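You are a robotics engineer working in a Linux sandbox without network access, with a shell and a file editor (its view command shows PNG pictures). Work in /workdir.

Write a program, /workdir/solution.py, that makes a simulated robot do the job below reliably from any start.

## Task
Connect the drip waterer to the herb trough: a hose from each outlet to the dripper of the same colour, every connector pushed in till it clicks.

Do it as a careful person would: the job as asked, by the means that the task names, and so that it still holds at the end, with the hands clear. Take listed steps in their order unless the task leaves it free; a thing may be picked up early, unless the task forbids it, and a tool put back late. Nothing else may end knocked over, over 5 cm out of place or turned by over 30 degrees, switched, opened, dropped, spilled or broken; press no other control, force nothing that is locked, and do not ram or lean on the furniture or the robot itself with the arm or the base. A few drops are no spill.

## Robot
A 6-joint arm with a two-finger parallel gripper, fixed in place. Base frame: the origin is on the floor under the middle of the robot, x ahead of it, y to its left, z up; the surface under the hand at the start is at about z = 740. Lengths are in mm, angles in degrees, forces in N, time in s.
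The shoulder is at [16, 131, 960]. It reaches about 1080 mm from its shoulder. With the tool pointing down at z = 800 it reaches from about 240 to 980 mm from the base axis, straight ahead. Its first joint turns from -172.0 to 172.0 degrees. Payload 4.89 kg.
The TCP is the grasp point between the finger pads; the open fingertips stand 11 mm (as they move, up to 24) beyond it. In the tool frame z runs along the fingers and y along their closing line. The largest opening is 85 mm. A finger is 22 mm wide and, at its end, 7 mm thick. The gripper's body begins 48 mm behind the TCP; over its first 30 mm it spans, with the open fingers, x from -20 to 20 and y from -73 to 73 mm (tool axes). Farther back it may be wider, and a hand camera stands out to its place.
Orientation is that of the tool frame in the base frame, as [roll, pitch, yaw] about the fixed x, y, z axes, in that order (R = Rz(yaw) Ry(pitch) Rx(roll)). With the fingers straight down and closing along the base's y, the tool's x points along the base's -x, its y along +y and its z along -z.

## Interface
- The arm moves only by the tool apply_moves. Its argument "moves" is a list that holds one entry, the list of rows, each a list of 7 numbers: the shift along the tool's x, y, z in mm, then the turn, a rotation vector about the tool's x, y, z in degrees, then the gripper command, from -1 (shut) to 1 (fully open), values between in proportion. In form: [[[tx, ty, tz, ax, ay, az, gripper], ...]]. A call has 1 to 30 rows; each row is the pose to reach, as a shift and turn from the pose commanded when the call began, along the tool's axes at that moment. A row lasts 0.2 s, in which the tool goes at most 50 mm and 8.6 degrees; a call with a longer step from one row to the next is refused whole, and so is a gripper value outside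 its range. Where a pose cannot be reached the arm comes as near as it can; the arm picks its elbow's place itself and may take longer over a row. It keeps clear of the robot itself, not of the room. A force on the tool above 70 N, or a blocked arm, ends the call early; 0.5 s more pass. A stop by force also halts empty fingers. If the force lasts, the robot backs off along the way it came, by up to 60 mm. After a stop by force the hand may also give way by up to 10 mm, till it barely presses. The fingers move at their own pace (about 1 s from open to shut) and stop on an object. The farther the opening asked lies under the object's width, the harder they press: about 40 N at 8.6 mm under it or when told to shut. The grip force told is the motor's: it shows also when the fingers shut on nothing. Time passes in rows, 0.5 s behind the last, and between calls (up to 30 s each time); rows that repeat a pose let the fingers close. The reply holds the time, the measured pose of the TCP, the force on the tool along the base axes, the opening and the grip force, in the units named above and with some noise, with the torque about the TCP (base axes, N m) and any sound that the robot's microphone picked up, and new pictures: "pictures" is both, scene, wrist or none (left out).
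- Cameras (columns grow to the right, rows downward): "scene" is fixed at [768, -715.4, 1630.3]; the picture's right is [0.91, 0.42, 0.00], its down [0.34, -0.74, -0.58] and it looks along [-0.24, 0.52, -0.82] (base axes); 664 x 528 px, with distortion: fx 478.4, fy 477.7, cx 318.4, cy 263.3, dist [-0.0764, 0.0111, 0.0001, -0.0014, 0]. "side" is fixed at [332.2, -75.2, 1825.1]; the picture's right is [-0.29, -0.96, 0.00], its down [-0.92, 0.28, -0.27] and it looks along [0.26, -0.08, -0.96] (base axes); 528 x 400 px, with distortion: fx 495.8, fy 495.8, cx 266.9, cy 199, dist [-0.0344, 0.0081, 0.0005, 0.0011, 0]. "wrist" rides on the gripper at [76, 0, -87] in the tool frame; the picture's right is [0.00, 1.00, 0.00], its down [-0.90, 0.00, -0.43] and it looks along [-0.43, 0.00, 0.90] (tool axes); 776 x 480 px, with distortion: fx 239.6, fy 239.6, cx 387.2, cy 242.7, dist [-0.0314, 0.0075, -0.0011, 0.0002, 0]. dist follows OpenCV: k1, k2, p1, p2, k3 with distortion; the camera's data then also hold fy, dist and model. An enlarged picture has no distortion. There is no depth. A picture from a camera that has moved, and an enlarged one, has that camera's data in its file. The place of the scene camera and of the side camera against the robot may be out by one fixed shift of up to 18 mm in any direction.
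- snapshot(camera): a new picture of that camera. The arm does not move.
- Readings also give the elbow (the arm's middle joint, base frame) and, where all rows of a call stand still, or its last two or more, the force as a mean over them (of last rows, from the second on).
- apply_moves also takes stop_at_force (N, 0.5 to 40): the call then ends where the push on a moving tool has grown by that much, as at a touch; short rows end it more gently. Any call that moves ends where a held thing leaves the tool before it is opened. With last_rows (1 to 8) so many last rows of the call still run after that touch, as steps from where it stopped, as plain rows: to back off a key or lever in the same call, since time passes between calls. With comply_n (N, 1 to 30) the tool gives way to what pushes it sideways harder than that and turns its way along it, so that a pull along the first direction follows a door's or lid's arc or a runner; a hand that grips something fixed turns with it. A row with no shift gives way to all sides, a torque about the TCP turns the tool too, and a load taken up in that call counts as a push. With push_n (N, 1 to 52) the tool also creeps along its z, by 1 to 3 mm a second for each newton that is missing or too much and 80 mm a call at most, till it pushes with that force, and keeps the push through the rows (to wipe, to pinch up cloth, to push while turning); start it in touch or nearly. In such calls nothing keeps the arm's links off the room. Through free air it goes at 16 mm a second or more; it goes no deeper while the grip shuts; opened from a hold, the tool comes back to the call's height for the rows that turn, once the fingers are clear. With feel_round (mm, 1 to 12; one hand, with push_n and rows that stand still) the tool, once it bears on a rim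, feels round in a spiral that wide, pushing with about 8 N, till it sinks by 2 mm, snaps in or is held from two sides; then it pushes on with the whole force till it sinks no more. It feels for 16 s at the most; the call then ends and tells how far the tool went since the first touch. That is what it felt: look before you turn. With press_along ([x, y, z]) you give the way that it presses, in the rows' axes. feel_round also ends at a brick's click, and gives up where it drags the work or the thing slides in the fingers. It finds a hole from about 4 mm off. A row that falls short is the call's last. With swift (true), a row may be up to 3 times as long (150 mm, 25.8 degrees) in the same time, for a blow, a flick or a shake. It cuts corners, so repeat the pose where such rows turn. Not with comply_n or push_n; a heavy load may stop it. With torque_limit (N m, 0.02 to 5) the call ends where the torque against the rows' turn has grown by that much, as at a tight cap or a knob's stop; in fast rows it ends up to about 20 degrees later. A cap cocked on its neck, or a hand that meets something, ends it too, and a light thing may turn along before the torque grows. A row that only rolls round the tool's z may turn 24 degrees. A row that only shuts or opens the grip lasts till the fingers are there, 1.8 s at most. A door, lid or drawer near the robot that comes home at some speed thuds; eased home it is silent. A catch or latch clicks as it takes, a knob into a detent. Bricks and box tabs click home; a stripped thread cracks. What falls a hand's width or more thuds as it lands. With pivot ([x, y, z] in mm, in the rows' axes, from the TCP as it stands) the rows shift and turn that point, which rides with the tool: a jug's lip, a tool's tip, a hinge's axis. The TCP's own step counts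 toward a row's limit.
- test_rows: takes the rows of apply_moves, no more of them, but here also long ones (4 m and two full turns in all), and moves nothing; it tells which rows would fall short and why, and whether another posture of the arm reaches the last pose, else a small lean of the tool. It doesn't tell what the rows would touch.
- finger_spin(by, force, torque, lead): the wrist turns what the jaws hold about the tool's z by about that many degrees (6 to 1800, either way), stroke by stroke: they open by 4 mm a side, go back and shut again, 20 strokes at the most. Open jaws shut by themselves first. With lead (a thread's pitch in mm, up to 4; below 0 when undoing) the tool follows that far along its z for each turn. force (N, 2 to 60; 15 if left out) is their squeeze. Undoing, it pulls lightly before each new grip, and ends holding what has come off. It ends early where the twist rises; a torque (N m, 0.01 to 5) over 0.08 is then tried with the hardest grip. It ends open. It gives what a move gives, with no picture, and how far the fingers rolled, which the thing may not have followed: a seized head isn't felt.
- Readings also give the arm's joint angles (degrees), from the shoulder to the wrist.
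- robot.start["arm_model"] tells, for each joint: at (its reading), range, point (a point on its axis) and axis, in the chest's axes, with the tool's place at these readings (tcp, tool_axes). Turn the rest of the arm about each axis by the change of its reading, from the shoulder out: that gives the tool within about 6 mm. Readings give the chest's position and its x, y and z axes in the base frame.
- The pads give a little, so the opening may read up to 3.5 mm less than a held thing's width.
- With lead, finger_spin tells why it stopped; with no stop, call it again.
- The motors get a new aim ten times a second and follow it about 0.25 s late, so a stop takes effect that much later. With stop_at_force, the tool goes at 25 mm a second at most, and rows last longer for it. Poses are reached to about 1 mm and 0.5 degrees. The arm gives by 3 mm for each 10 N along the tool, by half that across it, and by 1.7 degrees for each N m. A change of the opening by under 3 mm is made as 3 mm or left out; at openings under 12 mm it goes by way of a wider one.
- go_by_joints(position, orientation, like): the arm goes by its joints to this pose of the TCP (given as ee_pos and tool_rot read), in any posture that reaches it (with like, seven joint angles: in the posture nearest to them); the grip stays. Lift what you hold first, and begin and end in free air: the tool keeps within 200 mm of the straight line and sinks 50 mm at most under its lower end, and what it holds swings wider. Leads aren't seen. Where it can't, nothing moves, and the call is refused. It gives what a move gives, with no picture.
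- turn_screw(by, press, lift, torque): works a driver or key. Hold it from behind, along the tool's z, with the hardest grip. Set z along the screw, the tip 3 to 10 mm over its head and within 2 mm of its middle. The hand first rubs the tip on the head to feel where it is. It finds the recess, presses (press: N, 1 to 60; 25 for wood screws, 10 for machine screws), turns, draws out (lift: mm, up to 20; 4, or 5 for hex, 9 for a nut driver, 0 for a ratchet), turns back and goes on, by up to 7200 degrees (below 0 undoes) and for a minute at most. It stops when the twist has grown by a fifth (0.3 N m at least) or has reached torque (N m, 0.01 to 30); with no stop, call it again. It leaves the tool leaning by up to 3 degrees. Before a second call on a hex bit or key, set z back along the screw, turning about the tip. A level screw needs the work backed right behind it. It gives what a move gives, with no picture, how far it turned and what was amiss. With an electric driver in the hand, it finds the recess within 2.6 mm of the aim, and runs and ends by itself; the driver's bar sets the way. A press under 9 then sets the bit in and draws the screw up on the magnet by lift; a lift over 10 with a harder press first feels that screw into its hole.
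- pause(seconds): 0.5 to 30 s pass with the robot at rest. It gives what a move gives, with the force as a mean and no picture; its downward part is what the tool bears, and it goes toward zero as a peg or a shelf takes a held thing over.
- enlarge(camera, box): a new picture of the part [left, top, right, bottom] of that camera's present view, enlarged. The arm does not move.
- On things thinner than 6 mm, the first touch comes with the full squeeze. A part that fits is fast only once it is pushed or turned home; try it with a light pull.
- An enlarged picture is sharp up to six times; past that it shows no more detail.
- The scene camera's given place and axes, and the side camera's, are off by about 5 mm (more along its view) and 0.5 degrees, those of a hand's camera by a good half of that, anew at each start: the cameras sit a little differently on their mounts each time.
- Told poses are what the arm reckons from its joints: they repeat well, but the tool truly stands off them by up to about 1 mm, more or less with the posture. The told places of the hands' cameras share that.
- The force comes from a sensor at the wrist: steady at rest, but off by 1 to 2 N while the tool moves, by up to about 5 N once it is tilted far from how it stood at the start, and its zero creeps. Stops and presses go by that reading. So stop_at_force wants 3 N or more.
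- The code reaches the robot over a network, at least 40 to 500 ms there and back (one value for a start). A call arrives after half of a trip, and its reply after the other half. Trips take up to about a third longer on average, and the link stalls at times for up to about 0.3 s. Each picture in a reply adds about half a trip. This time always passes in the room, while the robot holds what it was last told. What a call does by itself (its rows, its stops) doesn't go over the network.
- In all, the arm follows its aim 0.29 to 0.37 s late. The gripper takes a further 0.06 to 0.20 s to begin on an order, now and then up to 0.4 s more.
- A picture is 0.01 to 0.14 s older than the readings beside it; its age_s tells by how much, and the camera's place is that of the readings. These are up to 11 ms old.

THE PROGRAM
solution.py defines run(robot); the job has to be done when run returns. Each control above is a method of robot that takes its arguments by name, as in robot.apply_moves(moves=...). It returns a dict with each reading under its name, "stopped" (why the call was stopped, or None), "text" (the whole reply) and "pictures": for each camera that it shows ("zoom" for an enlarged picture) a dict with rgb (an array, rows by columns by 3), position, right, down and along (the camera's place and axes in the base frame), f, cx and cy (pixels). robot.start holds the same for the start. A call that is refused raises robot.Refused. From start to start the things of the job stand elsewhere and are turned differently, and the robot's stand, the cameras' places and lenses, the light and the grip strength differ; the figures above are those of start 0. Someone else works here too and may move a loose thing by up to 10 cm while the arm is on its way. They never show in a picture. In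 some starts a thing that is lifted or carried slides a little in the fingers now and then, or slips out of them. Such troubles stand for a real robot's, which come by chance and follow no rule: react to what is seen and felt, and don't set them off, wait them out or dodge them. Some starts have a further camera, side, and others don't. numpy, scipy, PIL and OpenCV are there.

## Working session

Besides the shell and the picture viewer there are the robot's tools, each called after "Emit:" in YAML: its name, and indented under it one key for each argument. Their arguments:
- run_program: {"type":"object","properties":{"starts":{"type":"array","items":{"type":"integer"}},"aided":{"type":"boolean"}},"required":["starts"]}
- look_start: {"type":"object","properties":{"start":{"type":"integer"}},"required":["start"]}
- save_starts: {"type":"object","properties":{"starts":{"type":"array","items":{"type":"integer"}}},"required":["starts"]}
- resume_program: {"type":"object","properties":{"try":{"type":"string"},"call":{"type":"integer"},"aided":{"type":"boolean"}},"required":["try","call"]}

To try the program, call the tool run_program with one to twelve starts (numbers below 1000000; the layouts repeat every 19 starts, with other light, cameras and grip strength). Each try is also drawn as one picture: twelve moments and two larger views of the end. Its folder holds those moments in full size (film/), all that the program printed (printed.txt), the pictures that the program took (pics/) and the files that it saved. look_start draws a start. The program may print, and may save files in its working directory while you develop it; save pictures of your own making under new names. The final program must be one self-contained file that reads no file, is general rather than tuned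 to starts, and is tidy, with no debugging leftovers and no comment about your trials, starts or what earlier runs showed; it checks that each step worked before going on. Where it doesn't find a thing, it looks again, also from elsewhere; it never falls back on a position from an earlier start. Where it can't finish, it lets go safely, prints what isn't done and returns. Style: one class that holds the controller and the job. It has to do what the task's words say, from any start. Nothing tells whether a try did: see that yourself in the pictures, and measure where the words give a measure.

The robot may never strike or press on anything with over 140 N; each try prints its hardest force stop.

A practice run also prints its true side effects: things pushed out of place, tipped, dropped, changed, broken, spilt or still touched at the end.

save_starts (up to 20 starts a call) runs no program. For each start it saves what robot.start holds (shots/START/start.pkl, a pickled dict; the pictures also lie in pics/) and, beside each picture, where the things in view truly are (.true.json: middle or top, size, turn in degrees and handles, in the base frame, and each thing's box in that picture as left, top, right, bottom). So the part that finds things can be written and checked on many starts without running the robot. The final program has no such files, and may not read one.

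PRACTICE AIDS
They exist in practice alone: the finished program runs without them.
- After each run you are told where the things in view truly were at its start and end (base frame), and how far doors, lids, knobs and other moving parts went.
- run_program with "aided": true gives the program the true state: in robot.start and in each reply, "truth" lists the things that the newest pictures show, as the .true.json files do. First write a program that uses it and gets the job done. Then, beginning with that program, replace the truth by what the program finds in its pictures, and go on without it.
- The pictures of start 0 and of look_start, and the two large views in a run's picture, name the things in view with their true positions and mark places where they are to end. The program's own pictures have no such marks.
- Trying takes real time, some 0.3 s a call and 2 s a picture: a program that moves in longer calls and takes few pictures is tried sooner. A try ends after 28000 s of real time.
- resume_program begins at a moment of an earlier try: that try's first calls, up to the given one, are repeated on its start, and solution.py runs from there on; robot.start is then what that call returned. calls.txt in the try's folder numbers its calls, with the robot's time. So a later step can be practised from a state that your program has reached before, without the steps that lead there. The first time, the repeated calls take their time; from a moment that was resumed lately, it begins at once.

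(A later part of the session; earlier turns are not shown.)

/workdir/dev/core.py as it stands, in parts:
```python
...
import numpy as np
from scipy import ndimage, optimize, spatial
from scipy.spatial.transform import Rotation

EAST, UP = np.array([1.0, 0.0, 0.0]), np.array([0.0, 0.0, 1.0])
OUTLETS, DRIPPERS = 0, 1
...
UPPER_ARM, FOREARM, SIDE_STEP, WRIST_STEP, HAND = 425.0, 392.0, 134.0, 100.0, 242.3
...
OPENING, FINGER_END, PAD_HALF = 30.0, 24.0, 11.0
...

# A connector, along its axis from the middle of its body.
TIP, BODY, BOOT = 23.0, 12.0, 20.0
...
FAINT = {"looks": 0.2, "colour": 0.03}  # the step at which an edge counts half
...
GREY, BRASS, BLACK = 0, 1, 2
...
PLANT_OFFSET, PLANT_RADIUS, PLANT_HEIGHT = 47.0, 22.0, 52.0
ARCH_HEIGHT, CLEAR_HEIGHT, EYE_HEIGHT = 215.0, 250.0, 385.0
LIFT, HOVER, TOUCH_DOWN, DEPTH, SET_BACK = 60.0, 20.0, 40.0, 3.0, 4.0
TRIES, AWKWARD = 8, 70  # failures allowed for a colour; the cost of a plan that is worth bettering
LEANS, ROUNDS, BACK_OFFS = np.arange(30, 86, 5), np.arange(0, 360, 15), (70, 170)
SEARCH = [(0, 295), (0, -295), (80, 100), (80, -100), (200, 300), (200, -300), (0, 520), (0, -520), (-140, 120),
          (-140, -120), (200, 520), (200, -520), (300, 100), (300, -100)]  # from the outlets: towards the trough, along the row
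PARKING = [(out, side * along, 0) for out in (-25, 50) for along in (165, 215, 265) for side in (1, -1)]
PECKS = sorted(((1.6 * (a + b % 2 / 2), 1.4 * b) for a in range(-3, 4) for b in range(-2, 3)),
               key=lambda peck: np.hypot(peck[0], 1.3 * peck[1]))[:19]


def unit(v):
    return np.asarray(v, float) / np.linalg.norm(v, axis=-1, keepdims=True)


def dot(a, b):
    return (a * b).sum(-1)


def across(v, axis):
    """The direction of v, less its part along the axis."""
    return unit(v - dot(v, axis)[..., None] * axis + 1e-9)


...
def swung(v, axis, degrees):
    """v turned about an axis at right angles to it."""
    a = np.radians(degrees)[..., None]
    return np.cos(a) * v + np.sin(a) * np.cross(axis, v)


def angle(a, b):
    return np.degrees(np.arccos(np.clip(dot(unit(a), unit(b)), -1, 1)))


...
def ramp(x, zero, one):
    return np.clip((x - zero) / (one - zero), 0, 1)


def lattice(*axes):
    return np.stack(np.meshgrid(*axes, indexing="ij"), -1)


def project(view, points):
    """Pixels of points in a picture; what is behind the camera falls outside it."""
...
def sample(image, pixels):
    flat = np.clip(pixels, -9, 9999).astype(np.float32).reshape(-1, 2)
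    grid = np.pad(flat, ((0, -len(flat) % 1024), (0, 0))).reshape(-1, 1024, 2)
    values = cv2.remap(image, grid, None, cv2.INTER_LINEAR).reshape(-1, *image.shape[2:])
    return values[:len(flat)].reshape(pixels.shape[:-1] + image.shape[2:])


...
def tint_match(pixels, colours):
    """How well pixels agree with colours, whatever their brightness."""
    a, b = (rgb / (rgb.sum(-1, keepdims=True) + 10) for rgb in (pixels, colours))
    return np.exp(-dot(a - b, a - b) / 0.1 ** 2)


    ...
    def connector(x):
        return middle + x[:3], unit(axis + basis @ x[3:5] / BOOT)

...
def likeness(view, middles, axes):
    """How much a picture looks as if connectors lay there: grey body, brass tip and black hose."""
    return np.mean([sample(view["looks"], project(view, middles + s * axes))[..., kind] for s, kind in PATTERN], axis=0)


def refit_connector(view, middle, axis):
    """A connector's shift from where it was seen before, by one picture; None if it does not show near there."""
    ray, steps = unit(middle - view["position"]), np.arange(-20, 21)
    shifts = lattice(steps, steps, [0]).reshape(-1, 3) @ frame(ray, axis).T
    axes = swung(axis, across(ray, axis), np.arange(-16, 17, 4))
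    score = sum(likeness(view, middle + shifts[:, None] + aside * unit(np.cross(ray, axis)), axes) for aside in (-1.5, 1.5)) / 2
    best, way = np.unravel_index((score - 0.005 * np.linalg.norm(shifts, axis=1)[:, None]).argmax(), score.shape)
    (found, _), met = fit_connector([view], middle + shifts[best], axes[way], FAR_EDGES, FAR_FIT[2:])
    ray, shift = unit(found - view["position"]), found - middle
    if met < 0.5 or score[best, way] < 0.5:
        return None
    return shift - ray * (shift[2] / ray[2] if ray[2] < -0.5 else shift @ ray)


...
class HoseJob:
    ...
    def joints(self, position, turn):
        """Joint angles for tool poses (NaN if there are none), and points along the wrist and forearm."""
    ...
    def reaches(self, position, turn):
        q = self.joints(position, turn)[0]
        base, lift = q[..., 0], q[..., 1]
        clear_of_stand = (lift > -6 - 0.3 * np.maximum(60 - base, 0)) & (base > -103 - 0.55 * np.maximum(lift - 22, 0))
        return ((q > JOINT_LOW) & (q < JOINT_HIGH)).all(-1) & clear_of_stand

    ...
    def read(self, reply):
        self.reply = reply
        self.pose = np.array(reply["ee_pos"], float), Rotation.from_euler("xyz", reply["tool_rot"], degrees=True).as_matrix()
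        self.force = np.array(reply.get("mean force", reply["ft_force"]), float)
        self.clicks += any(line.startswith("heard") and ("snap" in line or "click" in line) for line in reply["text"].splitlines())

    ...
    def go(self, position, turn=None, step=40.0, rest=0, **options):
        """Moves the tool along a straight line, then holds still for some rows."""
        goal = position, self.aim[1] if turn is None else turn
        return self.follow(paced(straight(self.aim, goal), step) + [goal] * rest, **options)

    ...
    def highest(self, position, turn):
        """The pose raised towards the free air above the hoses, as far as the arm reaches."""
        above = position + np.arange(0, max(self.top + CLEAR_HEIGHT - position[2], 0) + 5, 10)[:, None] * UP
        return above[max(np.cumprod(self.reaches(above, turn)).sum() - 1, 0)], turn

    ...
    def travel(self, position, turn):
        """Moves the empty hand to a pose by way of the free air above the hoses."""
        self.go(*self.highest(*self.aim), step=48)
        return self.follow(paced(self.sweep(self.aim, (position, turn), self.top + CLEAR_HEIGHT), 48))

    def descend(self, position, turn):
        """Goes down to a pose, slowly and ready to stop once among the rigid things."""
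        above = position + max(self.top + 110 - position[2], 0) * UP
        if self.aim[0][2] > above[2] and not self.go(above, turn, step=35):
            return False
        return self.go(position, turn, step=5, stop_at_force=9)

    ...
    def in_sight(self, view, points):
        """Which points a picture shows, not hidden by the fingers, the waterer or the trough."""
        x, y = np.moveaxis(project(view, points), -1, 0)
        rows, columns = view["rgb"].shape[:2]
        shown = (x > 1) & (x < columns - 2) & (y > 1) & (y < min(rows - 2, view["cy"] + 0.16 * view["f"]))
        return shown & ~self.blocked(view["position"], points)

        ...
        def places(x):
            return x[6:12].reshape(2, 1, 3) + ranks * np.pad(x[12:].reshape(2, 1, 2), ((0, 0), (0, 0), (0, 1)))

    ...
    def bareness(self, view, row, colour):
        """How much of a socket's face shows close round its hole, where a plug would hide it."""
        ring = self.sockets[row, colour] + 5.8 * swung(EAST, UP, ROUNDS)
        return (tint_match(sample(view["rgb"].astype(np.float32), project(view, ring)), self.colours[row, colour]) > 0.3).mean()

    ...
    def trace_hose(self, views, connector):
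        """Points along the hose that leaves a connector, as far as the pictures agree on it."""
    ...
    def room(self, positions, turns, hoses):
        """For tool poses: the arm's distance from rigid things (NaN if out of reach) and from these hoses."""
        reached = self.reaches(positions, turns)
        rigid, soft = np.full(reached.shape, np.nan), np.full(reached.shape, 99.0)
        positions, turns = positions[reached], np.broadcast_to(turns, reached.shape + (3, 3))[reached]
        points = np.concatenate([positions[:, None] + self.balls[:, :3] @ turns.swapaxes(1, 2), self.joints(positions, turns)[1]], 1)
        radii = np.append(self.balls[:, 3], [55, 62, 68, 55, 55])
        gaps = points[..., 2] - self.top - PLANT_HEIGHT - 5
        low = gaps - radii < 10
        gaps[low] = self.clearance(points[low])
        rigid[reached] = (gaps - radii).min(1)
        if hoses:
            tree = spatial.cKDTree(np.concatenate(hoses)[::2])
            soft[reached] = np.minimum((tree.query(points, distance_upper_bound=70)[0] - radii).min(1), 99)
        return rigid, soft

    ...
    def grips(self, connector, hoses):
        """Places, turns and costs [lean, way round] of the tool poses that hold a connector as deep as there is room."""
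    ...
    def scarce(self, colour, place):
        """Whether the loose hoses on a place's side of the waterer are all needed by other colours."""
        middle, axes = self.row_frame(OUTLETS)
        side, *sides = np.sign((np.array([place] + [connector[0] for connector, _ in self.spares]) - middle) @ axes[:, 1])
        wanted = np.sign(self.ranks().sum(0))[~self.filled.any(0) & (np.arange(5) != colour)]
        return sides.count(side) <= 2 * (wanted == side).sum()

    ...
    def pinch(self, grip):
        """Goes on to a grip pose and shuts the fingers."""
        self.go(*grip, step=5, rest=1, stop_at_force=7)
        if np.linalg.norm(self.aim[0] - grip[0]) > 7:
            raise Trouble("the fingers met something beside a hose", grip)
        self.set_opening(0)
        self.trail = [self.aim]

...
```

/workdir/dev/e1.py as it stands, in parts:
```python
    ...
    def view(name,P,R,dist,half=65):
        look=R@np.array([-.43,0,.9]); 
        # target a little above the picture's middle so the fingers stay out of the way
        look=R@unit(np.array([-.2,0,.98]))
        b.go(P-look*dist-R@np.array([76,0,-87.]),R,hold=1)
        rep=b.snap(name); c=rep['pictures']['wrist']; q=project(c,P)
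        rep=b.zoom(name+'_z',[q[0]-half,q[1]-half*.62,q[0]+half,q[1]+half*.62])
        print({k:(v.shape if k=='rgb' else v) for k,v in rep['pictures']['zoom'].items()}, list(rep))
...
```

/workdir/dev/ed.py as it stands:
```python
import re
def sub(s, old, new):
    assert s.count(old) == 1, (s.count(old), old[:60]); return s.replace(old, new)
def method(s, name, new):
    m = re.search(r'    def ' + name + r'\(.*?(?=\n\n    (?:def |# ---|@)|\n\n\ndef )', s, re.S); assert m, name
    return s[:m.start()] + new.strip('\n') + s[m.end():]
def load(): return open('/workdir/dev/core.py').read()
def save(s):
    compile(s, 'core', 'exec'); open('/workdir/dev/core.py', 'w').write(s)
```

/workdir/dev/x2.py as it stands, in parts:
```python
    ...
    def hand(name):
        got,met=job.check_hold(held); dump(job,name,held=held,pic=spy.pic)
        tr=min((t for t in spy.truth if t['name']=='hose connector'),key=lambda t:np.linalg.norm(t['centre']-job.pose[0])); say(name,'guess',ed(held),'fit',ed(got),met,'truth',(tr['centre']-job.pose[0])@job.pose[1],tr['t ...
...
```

```bash
cd /workdir; grep -c 'thud' runs/014_*/log.txt | paste -sd' '; python3 -m pyflakes dev/core.py 2>&1 | head; python3 - <<'E'
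import re,ast
s=open('/workdir/dev/core.py').read(); t=ast.parse(s)
names=[n.name for n in ast.walk(t) if isinstance(n,(ast.FunctionDef,ast.ClassDef))]+[x.id for n in t.body if isinstance(n,ast.Assign) for tg in n.targets for x in ast.walk(tg) if isinstance(x,ast.Name)]
print('unused:',[n for n in names if len(re.findall(r'\b'+n+r'\b',s))<2])
print('attrs once:',[a for a in set(re.findall(r'self\.(\w+)',s)) if len(re.findall(r'self\.'+a+r'\b',s))<2 and 'def '+a not in s])
for i,l in enumerate(s.split('\n'),1):
    if len(l)>120: print(i,len(l),l)
E
```

```text
runs/014_start57/log.txt:0 runs/014_start59/log.txt:0 runs/014_start60/log.txt:0 runs/014_start62/log.txt:0 runs/014_start64/log.txt:0 runs/014_start65/log.txt:0 runs/014_start66/log.txt:0 runs/014_start68/log.txt:0 runs/014_start70/log.txt:0 runs/014_start74/log.txt:0
python3.13: No module named pyflakes
unused: ['PLUG_EDGES']
attrs once: []
42 121     ((12, 7, 0), (12, 7, 2.6)), ((12, 6.4, 3.5), (12, 3.5, 6.4)), ((-12, 7, 0), (-12, 7, 2.6)), ((23, 2, 0), (23, 2, 1))]
45 123     ((21.5, 0, 3), (18.5, 0, 3)), ((18.5, 0, 3), (15.5, 0, 3)), ((11, 7, 2.9), (5, 7, 2.9)), ((-3, 7, 2.9), (-10, 7, 2.9)),
47 133     ((-20, 3.5, 0), (-20, 2.9, 2)), ((22, 2.9, 0.8), (22, 1.8, 2.4)), ((22.1, 0, 2.9), (22.9, 0, 2.1)), ((23, 2, 0), (23, 1.6, 1.2))]
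63 128           (-140, -120), (200, 520), (200, -520), (300, 100), (300, -100)]  # from the outlets: towards the trough, along the row
221 125             marks.append((ends.mean(1) + normal * steps[best, None] * reach * scale, normal, found / (found + FAINT[image])))
223 125         x = optimize.least_squares(lambda x: np.append(gaps(x) * weights, x * priors), x, loss="cauchy", f_scale=reach / 4).x
237 128     score = sum(likeness(view, middle + shifts[:, None] + aside * unit(np.cross(ray, axis)), axes) for aside in (-1.5, 1.5)) / 2
249 125     return lambda share: (start[0] + share * (goal[0] - start[0]), start[1] @ Rotation.from_rotvec(share * turn).as_matrix())
257 128     rows = np.append(0, np.cumsum(np.maximum(np.linalg.norm(np.diff(positions, axis=0), axis=1) / step, turned / twist) + 1e-9))
342 123             base = np.arctan2(wrist[..., 1], wrist[..., 0]) - np.arcsin(SIDE_STEP / np.hypot(wrist[..., 0], wrist[..., 1]))
349 134             lift = np.arctan2(dot(end, ahead), end[..., 2]) - np.arctan2(FOREARM * np.sin(elbow), UPPER_ARM + FOREARM * np.cos(elbow))
372 125         self.pose = np.array(reply["ee_pos"], float), Rotation.from_euler("xyz", reply["tool_rot"], degrees=True).as_matrix()
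374 131         self.clicks += any(line.startswith("heard") and ("snap" in line or "click" in line) for line in reply["text"].splitlines())
470 123             gap = np.minimum(gap, np.where((beside > 0) & (above > 0), np.hypot(beside, above), np.maximum(beside, above)))
529 140         return positions, turns, self.reaches(positions, turns) & (lowest > self.top + (ARCH_HEIGHT if self.filled.any() else PLANT_HEIGHT))
549 127         eyes = np.multiply.outer([5, 130, 200, 270, 340, 420], ways)[:, :, None] + np.outer(EYE_HEIGHT - np.arange(4) * 35, UP)
582 123         vivid = np.ptp(image, axis=-1) / (image.max(-1) + 15) * (angle(points - view["position"], view["axes"][:, 2]) < 63)
631 125         guess = np.concatenate([self.mount, self.sockets.mean(1).ravel(), (ranks * self.sockets).sum(1)[:, :2].ravel() / 10])
640 129             gaps = [(project(self.view_of(picture, x[:6]), holes[i]) - pixel) * scale / 0.3 for picture, i, pixel, scale in seen]
655 121         score = sum(sample(ring, ((tries[:, :, i] - middle)[..., 1::-1] + half) / grain) for i, ring in enumerate(rings))
665 128         return (tint_match(sample(view["rgb"].astype(np.float32), project(view, ring)), self.colours[row, colour]) > 0.3).mean()
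681 122         for row, eye, heading in ((None, (-200, 0, 300), 180), (None, (-40, 200, 300), 90), (None, (-40, -200, 300), 270),
682 129                                   (OUTLETS, (0, 50, 210), 120), (OUTLETS, (-60, -50, 210), 240), (DRIPPERS, (-80, 0, 230), 180)):
698 123             return sample(body * ndimage.maximum_filter(view["looks"][..., BLACK], int(56 * scale)), project(view, points))
725 123             if alike + met > 1.5 and all(np.linalg.norm(connector[0] - BOOT * connector[1] - boot) > 12 for boot in taken):
728 128                 if len(hose) > 15 and (spatial.distance.cdist(hose, self.sockets[self.filled] + (BODY + BOOT) * UP) > 12).all():
768 128             bare = [self.bareness(view, row, colour) for view in wide + close if self.in_sight(view, self.sockets[row, colour])]
775 122             self.hoses[colour] = np.concatenate([self.trace_hose(wide, plug) for plug in plugs]) if hose is None else hose
815 125         tries = lattice(np.arange(-9, 9.1, 0.5), np.arange(-8, 8.1, 2), np.arange(-24, 25, 3), [-0.7, 0, 0.7]).reshape(-1, 4)
842 133         points = np.concatenate([positions[:, None] + self.balls[:, :3] @ turns.swapaxes(1, 2), self.joints(positions, turns)[1]], 1)
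877 121         """Places, turns and costs [lean, way round] of the tool poses that hold a connector as deep as there is room."""
899 124         cost = grips[2][:, :, None] + seats[2][:, None] + 0.015 * moved.sum(-1) + np.maximum(moved[..., 5] - 170, 0) + extra
901 125         return (cost.min(), (grips[0][lean, grip], grips[1][lean, grip]), (seats[0][lean, seat], seats[1][lean, seat])), seat
913 136         passed = np.linalg.norm(np.linspace(socket, places.mean(1), 9)[4:, :, None, :2] - self.sockets[..., :2].reshape(-1, 2), axis=-1)
926 122         side, *sides = np.sign((np.array([place] + [connector[0] for connector, _ in self.spares]) - middle) @ axes[:, 1])
941 132                 landings = [self.landing(socket, side * turn[:, 1], across(turn[:, 2], UP)) if cost < np.inf else (cost, socket, UP)
949 125                             + 40 * self.scarce(colour, connector[0]) + 12 * jostles + np.where(curl >= 0, 0, np.inf)[:, None]
957 124         """For each place of a hose's free end, the best way to plug it in so that the hose does not wind round the hand."""
982 129         shifts = sorted((shift for shift in places[free] - connector[0] if 30 < np.linalg.norm(shift) < 260), key=np.linalg.norm)
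993 125                 turns = (Rotation.from_rotvec(share * yaw * UP) * Rotation.from_rotvec(share * pitch)).as_matrix() @ start[1]
1009 122         if not (self.travel(*self.highest(*before)) and self.descend(*before) and self.go(near, step=5, stop_at_force=9)):
1031 132         between = -np.sign(beside) @ np.clip((OPENING + 7 - np.abs(beside)) / 2, 0, 10)  # puts a finger midway to a close neighbour
1039 126         holds = [(0, connector)] + [(i, (hose[i], unit(hose[i - 1] - hose[i + 1]))) for i in (6, 12, 18) if i + 1 < len(hose)]
1085 126         for level, tipped in itertools.product(np.arange(max(first[2] + LIFT, last[2]), self.top + 420, 25), (upright, turn)):
1086 126             start, end = (np.append(first[:2], level) - tipped @ held[0], tipped), (goal[0] + (level - last[2]) * UP, goal[1])
1117 122         while self.clicks == clicks and self.force[2] < force and self.pose[0][2] > floor and self.aim[0][2] > floor - 15:
1173 136             apart = [np.linalg.norm(position - self.aim[0]) + 100 * np.linalg.norm(turn - self.aim[1]) for position, turn in self.trail]
1212 121         """The best plan for any of these loose ends. Where that is awkward, an end is laid in a better place instead."""
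1263 137                 print(f"The {name} hose has clicked in at both ends" + ("." if self.joined[colour] else ", but was not seen all along."))
```

```bash
cd /workdir; cp dev/core.py dev/core_v7.py; grep -nw 'norm\|cdist' dev/core.py | grep -v 'np.linalg.norm\|distance.cdist'; cat > /tmp/e.py <<'E'
exec(open('/workdir/dev/ed.py').read()); s=load()
s=s.replace('np.linalg.norm','norm').replace('spatial.distance.cdist','cdist').replace('spatial.cKDTree','cKDTree')
s=sub(s,'''from scipy import ndimage, optimize, spatial
''','''from numpy.linalg import norm
from scipy import ndimage, optimize
from scipy.spatial import cKDTree
from scipy.spatial.distance import cdist
''')
a=s.index('# A connector, along its axis'); b=s.index('FAINT = ')
s=s[:a]+'''# A connector, along its axis from the middle of its body, and its hose.
TIP, BODY, BOOT = 23.0, 12.0, 20.0
HOSE_LENGTH, TRACE_STEP = 405.0, 6.0
HANG = 175.0  # how far a hose's free end hangs below the other, when that is held upright
LANDINGS = np.array([(67, 21), (65, 32), (60, 43)])  # and how far beside and ahead of it
DETOURS = np.array([(0, 0), (40, 0), (0, -50), (40, -50), (60, -80)])  # of the held end; the free one follows half way

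# How a connector looks.
FAR_EDGES = [  # straight pieces of one half of its outline: two ends of (along, towards the eye, sideways)
    ((11, 2.9, 7), (6, 2.9, 7)), ((6, 2.9, 7), (1, 2.9, 7)), ((0, 2.9, 7), (-5, 2.9, 7)), ((-5, 2.9, 7), (-10, 2.9, 7)),
    ((21.5, 0, 3), (19, 0, 3)), ((19, 0, 3), (16.5, 0, 3)), ((-15, 0, 4.2), (-19, 0, 3.5)), ((12, 7, 0), (12, 7, 2.6)),
    ((12, 6.4, 3.5), (12, 3.5, 6.4)), ((-12, 7, 0), (-12, 7, 2.6)), ((23, 2, 0), (23, 2, 1))]
HELD_EDGES = [  # the same for what shows between the fingers; the last piece is the end of the tip
    ((21.5, 0, 3), (18.5, 0, 3)), ((18.5, 0, 3), (15.5, 0, 3)), ((11, 7, 2.9), (5, 7, 2.9)),
    ((-3, 7, 2.9), (-10, 7, 2.9)), ((-15, 0, 4.15), (-19, 0, 3.6)), ((12, 7, 0), (12, 7, 2.6)),
    ((12, 6.4, 3.5), (12, 3.5, 6.4)), ((-20, 3.5, 0), (-20, 2.9, 2)), ((22, 2.9, 0.8), (22, 1.8, 2.4)),
    ((22.1, 0, 2.9), (22.9, 0, 2.1)), ((23, 2, 0), (23, 1.6, 1.2))]
'''+s[b:]
a=s.index('ARCH_HEIGHT, CLEAR_HEIGHT'); b=s.index('PECKS = ')
s=s[:a]+'''ARCH_HEIGHT, CLEAR_HEIGHT, EYE_HEIGHT = 215.0, 250.0, 385.0

# The work. Places to search and to park in are given from the outlets: towards the trough, along the row.
LIFT, HOVER, TOUCH_DOWN, DEPTH, SET_BACK = 60.0, 20.0, 40.0, 3.0, 4.0
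TRIES, AWKWARD = 8, 70  # failures allowed for a colour; the cost of a plan that is worth bettering
LEANS, ROUNDS, BACK_OFFS = np.arange(30, 86, 5), np.arange(0, 360, 15), (70, 170)
SEARCH = [(0, 295), (0, -295), (80, 100), (80, -100), (200, 300), (200, -300), (0, 520), (0, -520), (-140, 120),
          (-140, -120), (200, 520), (200, -520), (300, 100), (300, -100)]
PARKING = [(out, side * along, 0) for out in (-25, 50) for along in (165, 215, 265) for side in (1, -1)]
'''+s[b:]
s=sub(s,'''            marks.append((ends.mean(1) + normal * steps[best, None] * reach * scale, normal, found / (found + FAINT[image])))
''','''            mark = ends.mean(1) + normal * steps[best, None] * reach * scale
            marks.append((mark, normal, found / (found + FAINT[image])))
''')
s=sub(s,'''x * priors), x, loss="cauchy", f_scale=reach / 4).x''','''x * priors), x,
                                   loss="cauchy", f_scale=reach / 4).x''')
s=sub(s,'''    axes = swung(axis, across(ray, axis), np.arange(-16, 17, 4))
    score = sum(likeness(view, middle + shifts[:, None] + aside * unit(np.cross(ray, axis)), axes) for aside in (-1.5, 1.5)) / 2
''','''    axes, sideways = swung(axis, across(ray, axis), np.arange(-16, 17, 4)), unit(np.cross(ray, axis))
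    score = sum(likeness(view, middle + shifts[:, None] + aside * sideways, axes) for aside in (-1.5, 1.5)) / 2
''')
s=sub(s,'''(goal[0] - start[0]), start[1] @ Rotation''','''(goal[0] - start[0]),
                          start[1] @ Rotation''')
s=sub(s,'''            base = np.arctan2(wrist[..., 1], wrist[..., 0]) - np.arcsin(SIDE_STEP / np.hypot(wrist[..., 0], wrist[..., 1]))
''','''            base = np.arctan2(wrist[..., 1], wrist[..., 0]) - np.arcsin(SIDE_STEP / norm(wrist[..., :2], axis=-1))
''')
s=sub(s,'''            lift = np.arctan2(dot(end, ahead), end[..., 2]) - np.arctan2(FOREARM * np.sin(elbow), UPPER_ARM + FOREARM * np.cos(elbow))
''','''            lift = (np.arctan2(dot(end, ahead), end[..., 2])
                    - np.arctan2(FOREARM * np.sin(elbow), UPPER_ARM + FOREARM * np.cos(elbow)))
''')
s=sub(s,'''        self.pose = np.array(reply["ee_pos"], float), Rotation.from_euler("xyz", reply["tool_rot"], degrees=True).as_matrix()
''','''        turn = Rotation.from_euler("xyz", reply["tool_rot"], degrees=True).as_matrix()
        self.pose = np.array(reply["ee_pos"], float), turn
''')
s=sub(s,'''        self.clicks += any(line.startswith("heard") and ("snap" in line or "click" in line) for line in reply["text"].splitlines())
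''','''        sounds = [line for line in reply["text"].splitlines() if line.startswith("heard")]
        self.clicks += any("snap" in line or "click" in line for line in sounds)
''')
s=sub(s,'''            gap = np.minimum(gap, np.where((beside > 0) & (above > 0), np.hypot(beside, above), np.maximum(beside, above)))
''','''            past_rim = (beside > 0) & (above > 0)
            gap = np.minimum(gap, np.where(past_rim, np.hypot(beside, above), np.maximum(beside, above)))
''')
s=sub(s,'''        return positions, turns, self.reaches(positions, turns) & (lowest > self.top + (ARCH_HEIGHT if self.filled.any() else PLANT_HEIGHT))
''','''        tallest = self.top + (ARCH_HEIGHT if self.filled.any() else PLANT_HEIGHT)
        return positions, turns, self.reaches(positions, turns) & (lowest > tallest)
''')
s=sub(s,'''        eyes = np.multiply.outer([5, 130, 200, 270, 340, 420], ways)[:, :, None] + np.outer(EYE_HEIGHT - np.arange(4) * 35, UP)
''','''        heights = np.outer(EYE_HEIGHT - np.arange(4) * 35, UP)
        eyes = np.multiply.outer([5, 130, 200, 270, 340, 420], ways)[:, :, None] + heights
''')
s=sub(s,'''        vivid = np.ptp(image, axis=-1) / (image.max(-1) + 15) * (angle(points - view["position"], view["axes"][:, 2]) < 63)
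''','''        ahead = angle(points - view["position"], view["axes"][:, 2]) < 63
        vivid = np.ptp(image, axis=-1) / (image.max(-1) + 15) * ahead
''')
s=sub(s,'''        guess = np.concatenate([self.mount, self.sockets.mean(1).ravel(), (ranks * self.sockets).sum(1)[:, :2].ravel() / 10])
''','''        pitches = (ranks * self.sockets).sum(1)[:, :2] / 10
        guess = np.concatenate([self.mount, self.sockets.mean(1).ravel(), pitches.ravel()])
''')
s=sub(s,'''* scale / 0.3 for picture, i, pixel, scale in seen]''','''* scale / 0.3
                    for picture, i, pixel, scale in seen]''')
s=sub(s,'''        score = sum(sample(ring, ((tries[:, :, i] - middle)[..., 1::-1] + half) / grain) for i, ring in enumerate(rings))
''','''        score = sum(sample(ring, ((tries[:, :, i] - middle)[..., 1::-1] + half) / grain)
                    for i, ring in enumerate(rings))
''')
s=sub(s,'''        return (tint_match(sample(view["rgb"].astype(np.float32), project(view, ring)), self.colours[row, colour]) > 0.3).mean()
''','''        pixels = sample(view["rgb"].astype(np.float32), project(view, ring))
        return (tint_match(pixels, self.colours[row, colour]) > 0.3).mean()
''')
s=sub(s,'''        for row, eye, heading in ((None, (-200, 0, 300), 180), (None, (-40, 200, 300), 90), (None, (-40, -200, 300), 270),
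                                  (OUTLETS, (0, 50, 210), 120), (OUTLETS, (-60, -50, 210), 240), (DRIPPERS, (-80, 0, 230), 180)):
''','''        for row, eye, heading in CLOSE_LOOKS:
''')
s=sub(s,'''PARKING = [''','''CLOSE_LOOKS = [  # (row to look at or None for both, eye from there, heading)
    (None, (-200, 0, 300), 180), (None, (-40, 200, 300), 90), (None, (-40, -200, 300), 270),
    (OUTLETS, (0, 50, 210), 120), (OUTLETS, (-60, -50, 210), 240), (DRIPPERS, (-80, 0, 230), 180)]
PARKING = [''')
s=sub(s,'''            return sample(body * ndimage.maximum_filter(view["looks"][..., BLACK], int(56 * scale)), project(view, points))
''','''            hose = ndimage.maximum_filter(view["looks"][..., BLACK], int(56 * scale))
            return sample(body * hose, project(view, points))
''')
s=sub(s,'''            bare = [self.bareness(view, row, colour) for view in wide + close if self.in_sight(view, self.sockets[row, colour])]
''','''            seeing = [view for view in wide + close if self.in_sight(view, self.sockets[row, colour])]
            bare = [self.bareness(view, row, colour) for view in seeing]
''')
s=sub(s,'''            self.hoses[colour] = np.concatenate([self.trace_hose(wide, plug) for plug in plugs]) if hose is None else hose
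''','''            if hose is None:
                hose = np.concatenate([self.trace_hose(wide, plug) for plug in plugs])
            self.hoses[colour] = hose
''')
s=sub(s,'''        tries = lattice(np.arange(-9, 9.1, 0.5), np.arange(-8, 8.1, 2), np.arange(-24, 25, 3), [-0.7, 0, 0.7]).reshape(-1, 4)
''','''        along, deep, tilt, aside = np.arange(-9, 9.1, 0.5), np.arange(-8, 8.1, 2), np.arange(-24, 25, 3), [-0.7, 0, 0.7]
        tries = lattice(along, deep, tilt, aside).reshape(-1, 4)
''')
s=sub(s,'''        points = np.concatenate([positions[:, None] + self.balls[:, :3] @ turns.swapaxes(1, 2), self.joints(positions, turns)[1]], 1)
''','''        hand = positions[:, None] + self.balls[:, :3] @ turns.swapaxes(1, 2)
        points = np.concatenate([hand, self.joints(positions, turns)[1]], 1)
''')
s=sub(s,'Places, turns and costs [lean, way round] of the tool poses that hold a connector as deep as there is room.','Places, turns and costs [lean, way round] of the tool poses that hold a connector as deep as can be.')
s=sub(s,'''        cost = grips[2][:, :, None] + seats[2][:, None] + 0.015 * moved.sum(-1) + np.maximum(moved[..., 5] - 170, 0) + extra
        lean, grip, seat = np.unravel_index(cost.argmin(), cost.shape)
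        return (cost.min(), (grips[0][lean, grip], grips[1][lean, grip]), (seats[0][lean, seat], seats[1][lean, seat])), seat
''','''        cost = (grips[2][:, :, None] + seats[2][:, None] + extra
                + 0.015 * moved.sum(-1) + np.maximum(moved[..., 5] - 170, 0))
        lean, grip, seat = np.unravel_index(cost.argmin(), cost.shape)
        poses = (grips[0][lean, grip], grips[1][lean, grip]), (seats[0][lean, seat], seats[1][lean, seat])
        return (cost.min(), *poses), seat
''')
s=sub(s,'''        passed = norm(np.linspace(socket, places.mean(1), 9)[4:, :, None, :2] - self.sockets[..., :2].reshape(-1, 2), axis=-1)
        cost = cost.mean(1) + 0.5 * norm(DETOURS, axis=1) + 40 * ramp(passed.min((0, 2)), 32, 20)
''','''        course = np.linspace(socket, places.mean(1), 9)[4:, :, None, :2]
        over_sockets = ramp(norm(course - self.sockets[..., :2].reshape(-1, 2), axis=-1).min((0, 2)), 32, 20)
        cost = cost.mean(1) + 0.5 * norm(DETOURS, axis=1) + 40 * over_sockets
''')
s=sub(s,'''        side, *sides = np.sign((np.array([place] + [connector[0] for connector, _ in self.spares]) - middle) @ axes[:, 1])
''','''        places = np.array([place] + [connector[0] for connector, _ in self.spares])
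        side, *sides = np.sign((places - middle) @ axes[:, 1])
''')
s=sub(s,'''across(turn[:, 2], UP)) if cost < np.inf else (cost, socket, UP)
''','''across(turn[:, 2], UP))
                            if cost < np.inf else (cost, socket, UP)
''')
s=sub(s,'''                            + 40 * self.scarce(colour, connector[0]) + 12 * jostles + np.where(curl >= 0, 0, np.inf)[:, None]
                            + 0.03 * twist + 0.2 * np.maximum(twist - 100, 0)
''','''                            + 40 * self.scarce(colour, connector[0]) + 12 * jostles
                            + np.where(curl >= 0, 0, np.inf)[:, None] + 0.03 * twist + 0.2 * np.maximum(twist - 100, 0)
''')
s=sub(s,"For each place of a hose's free end, the best way to plug it in so that the hose does not wind round the hand.","For each place of a hose's free end, the best way to plug it in without winding the hose round the hand.")
s=sub(s,'''                turns = (Rotation.from_rotvec(share * yaw * UP) * Rotation.from_rotvec(share * pitch)).as_matrix() @ start[1]
''','''                change = Rotation.from_rotvec(share * yaw * UP) * Rotation.from_rotvec(share * pitch)
                turns = change.as_matrix() @ start[1]
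''')
s=sub(s,'''        if not (self.travel(*self.highest(*before)) and self.descend(*before) and self.go(near, step=5, stop_at_force=9)):
''','''        if not (self.travel(*self.highest(*before)) and self.descend(*before)
                and self.go(near, step=5, stop_at_force=9)):
''')
s=sub(s,'''        between = -np.sign(beside) @ np.clip((OPENING + 7 - np.abs(beside)) / 2, 0, 10)  # puts a finger midway to a close neighbour
        self.pinch((grip[0] + shift + between * grip[1][:, 1], grip[1]))
''','''        between = -np.sign(beside) @ np.clip((OPENING + 7 - np.abs(beside)) / 2, 0, 10)
        self.pinch((grip[0] + shift + between * grip[1][:, 1], grip[1]))  # a finger goes midway to a close neighbour
''')
s=sub(s,'''        holds = [(0, connector)] + [(i, (hose[i], unit(hose[i - 1] - hose[i + 1]))) for i in (6, 12, 18) if i + 1 < len(hose)]
''','''        holds = [(0, connector)]
        holds += [(i, (hose[i], unit(hose[i - 1] - hose[i + 1]))) for i in (6, 12, 18) if i + 1 < len(hose)]
''')
s=sub(s,'''        for level, tipped in itertools.product(np.arange(max(first[2] + LIFT, last[2]), self.top + 420, 25), (upright, turn)):
            start, end = (np.append(first[:2], level) - tipped @ held[0], tipped), (goal[0] + (level - last[2]) * UP, goal[1])
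''','''        levels = np.arange(max(first[2] + LIFT, last[2]), self.top + 420, 25)
        for level, tipped in itertools.product(levels, (upright, turn)):
            start = np.append(first[:2], level) - tipped @ held[0], tipped
            end = goal[0] + (level - last[2]) * UP, goal[1]
''')
s=sub(s,'''        while self.clicks == clicks and self.force[2] < force and self.pose[0][2] > floor and self.aim[0][2] > floor - 15:
''','''        while self.clicks == clicks and self.force[2] < force and min(self.pose[0][2], self.aim[0][2] + 15) > floor:
''')
s=sub(s,'The best plan for any of these loose ends. Where that is awkward, an end is laid in a better place instead.','The best plan for any of these loose ends; where that is awkward, an end is laid elsewhere instead.')
s=sub(s,'''                print(f"The {name} hose has clicked in at both ends" + ("." if self.joined[colour] else ", but was not seen all along."))
''','''                doubt = "" if self.joined[colour] else ", but was not seen all along"
                print(f"The {name} hose has clicked in at both ends{doubt}.")
''')
save(s)
for i,l in enumerate(s.split('\n'),1):
    if len(l)>120: print(i,len(l),l)
E
python3 /tmp/e.py; grep -n 'spatial\.' dev/core.py; export OMP_NUM_THREADS=1; (python3 dev/t9.py 0 > /tmp/a.txt &  python3 dev/t9.py 7 > /tmp/b.txt; wait); cat /tmp/a.txt /tmp/b.txt
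```

```text
16:from scipy.spatial.distance import cdist
17:from scipy.spatial.transform import Rotation
L 0 | y D v244 l35 h-62 d40 (102,-138) c64 > g49 h-32 c9| b D v-221 l35 h-2 d0 (191,-205) c36 > g47 h-2 c19| p O v-311 l50 h-2 d0 (30,-145) c47 > g35 h-32 c55| r O v364 l35 h-2 d0 (34,143) c35 > g-38 h-47 c17| g D v284 l30 h-2 d0 (195,203) c49 > g-96 h13 c25* 37s
L 7 | y D v244 l35 h-60 d40 (104,-139) c65* > g62 h75 c15| b D v-221 l35 h0 d0 (193,-204) c28* > g116 h75 c16| p O v-311 l35 h60 d64 (76,-116) c127 > g74 h-30 c57| r O v364 l40 h-45 d40 (82,116) c70 > g-80 h-60 c50| g D v284 l30 h0 d0 (193,204) c55 > g-127 h-75 c62 33s
```

```bash
cd /workdir; ls; ls dev; wc -l dev/core.py solution.py; cat dev/mk.sh
```

```text
dev
pics
runs
shots
solution.py
start0
base.py
core.py
core_v1.py
core_v2.py
core_v3.py
core_v4.py
core_v5.py
core_v6.py
core_v7.py
e1.py
e2.py
e3.py
e4.py
e5.py
ed.py
faults.py
fix.pkl
hooks.py
lay.py
layouts.pkl
lg.sh
lg2.sh
mk.sh
mont.py
off.py
t1.py
t10.py
t11.py
t12.py
t13.py
t14.py
t15.py
t16.py
t17.py
t18.py
t19.py
t2.py
t3.py
t4.py
t5.py
t6.py
t7.py
t8.py
t9.py
vis.py
wt.py
x1.py
x2.py
x3.py
x4.py
  1316 dev/core.py
  1388 solution.py
  2704 total
cd /workdir; cat dev/core.py dev/hooks.py > solution.py; python3 -c "import ast;ast.parse(open('solution.py').read())"
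```

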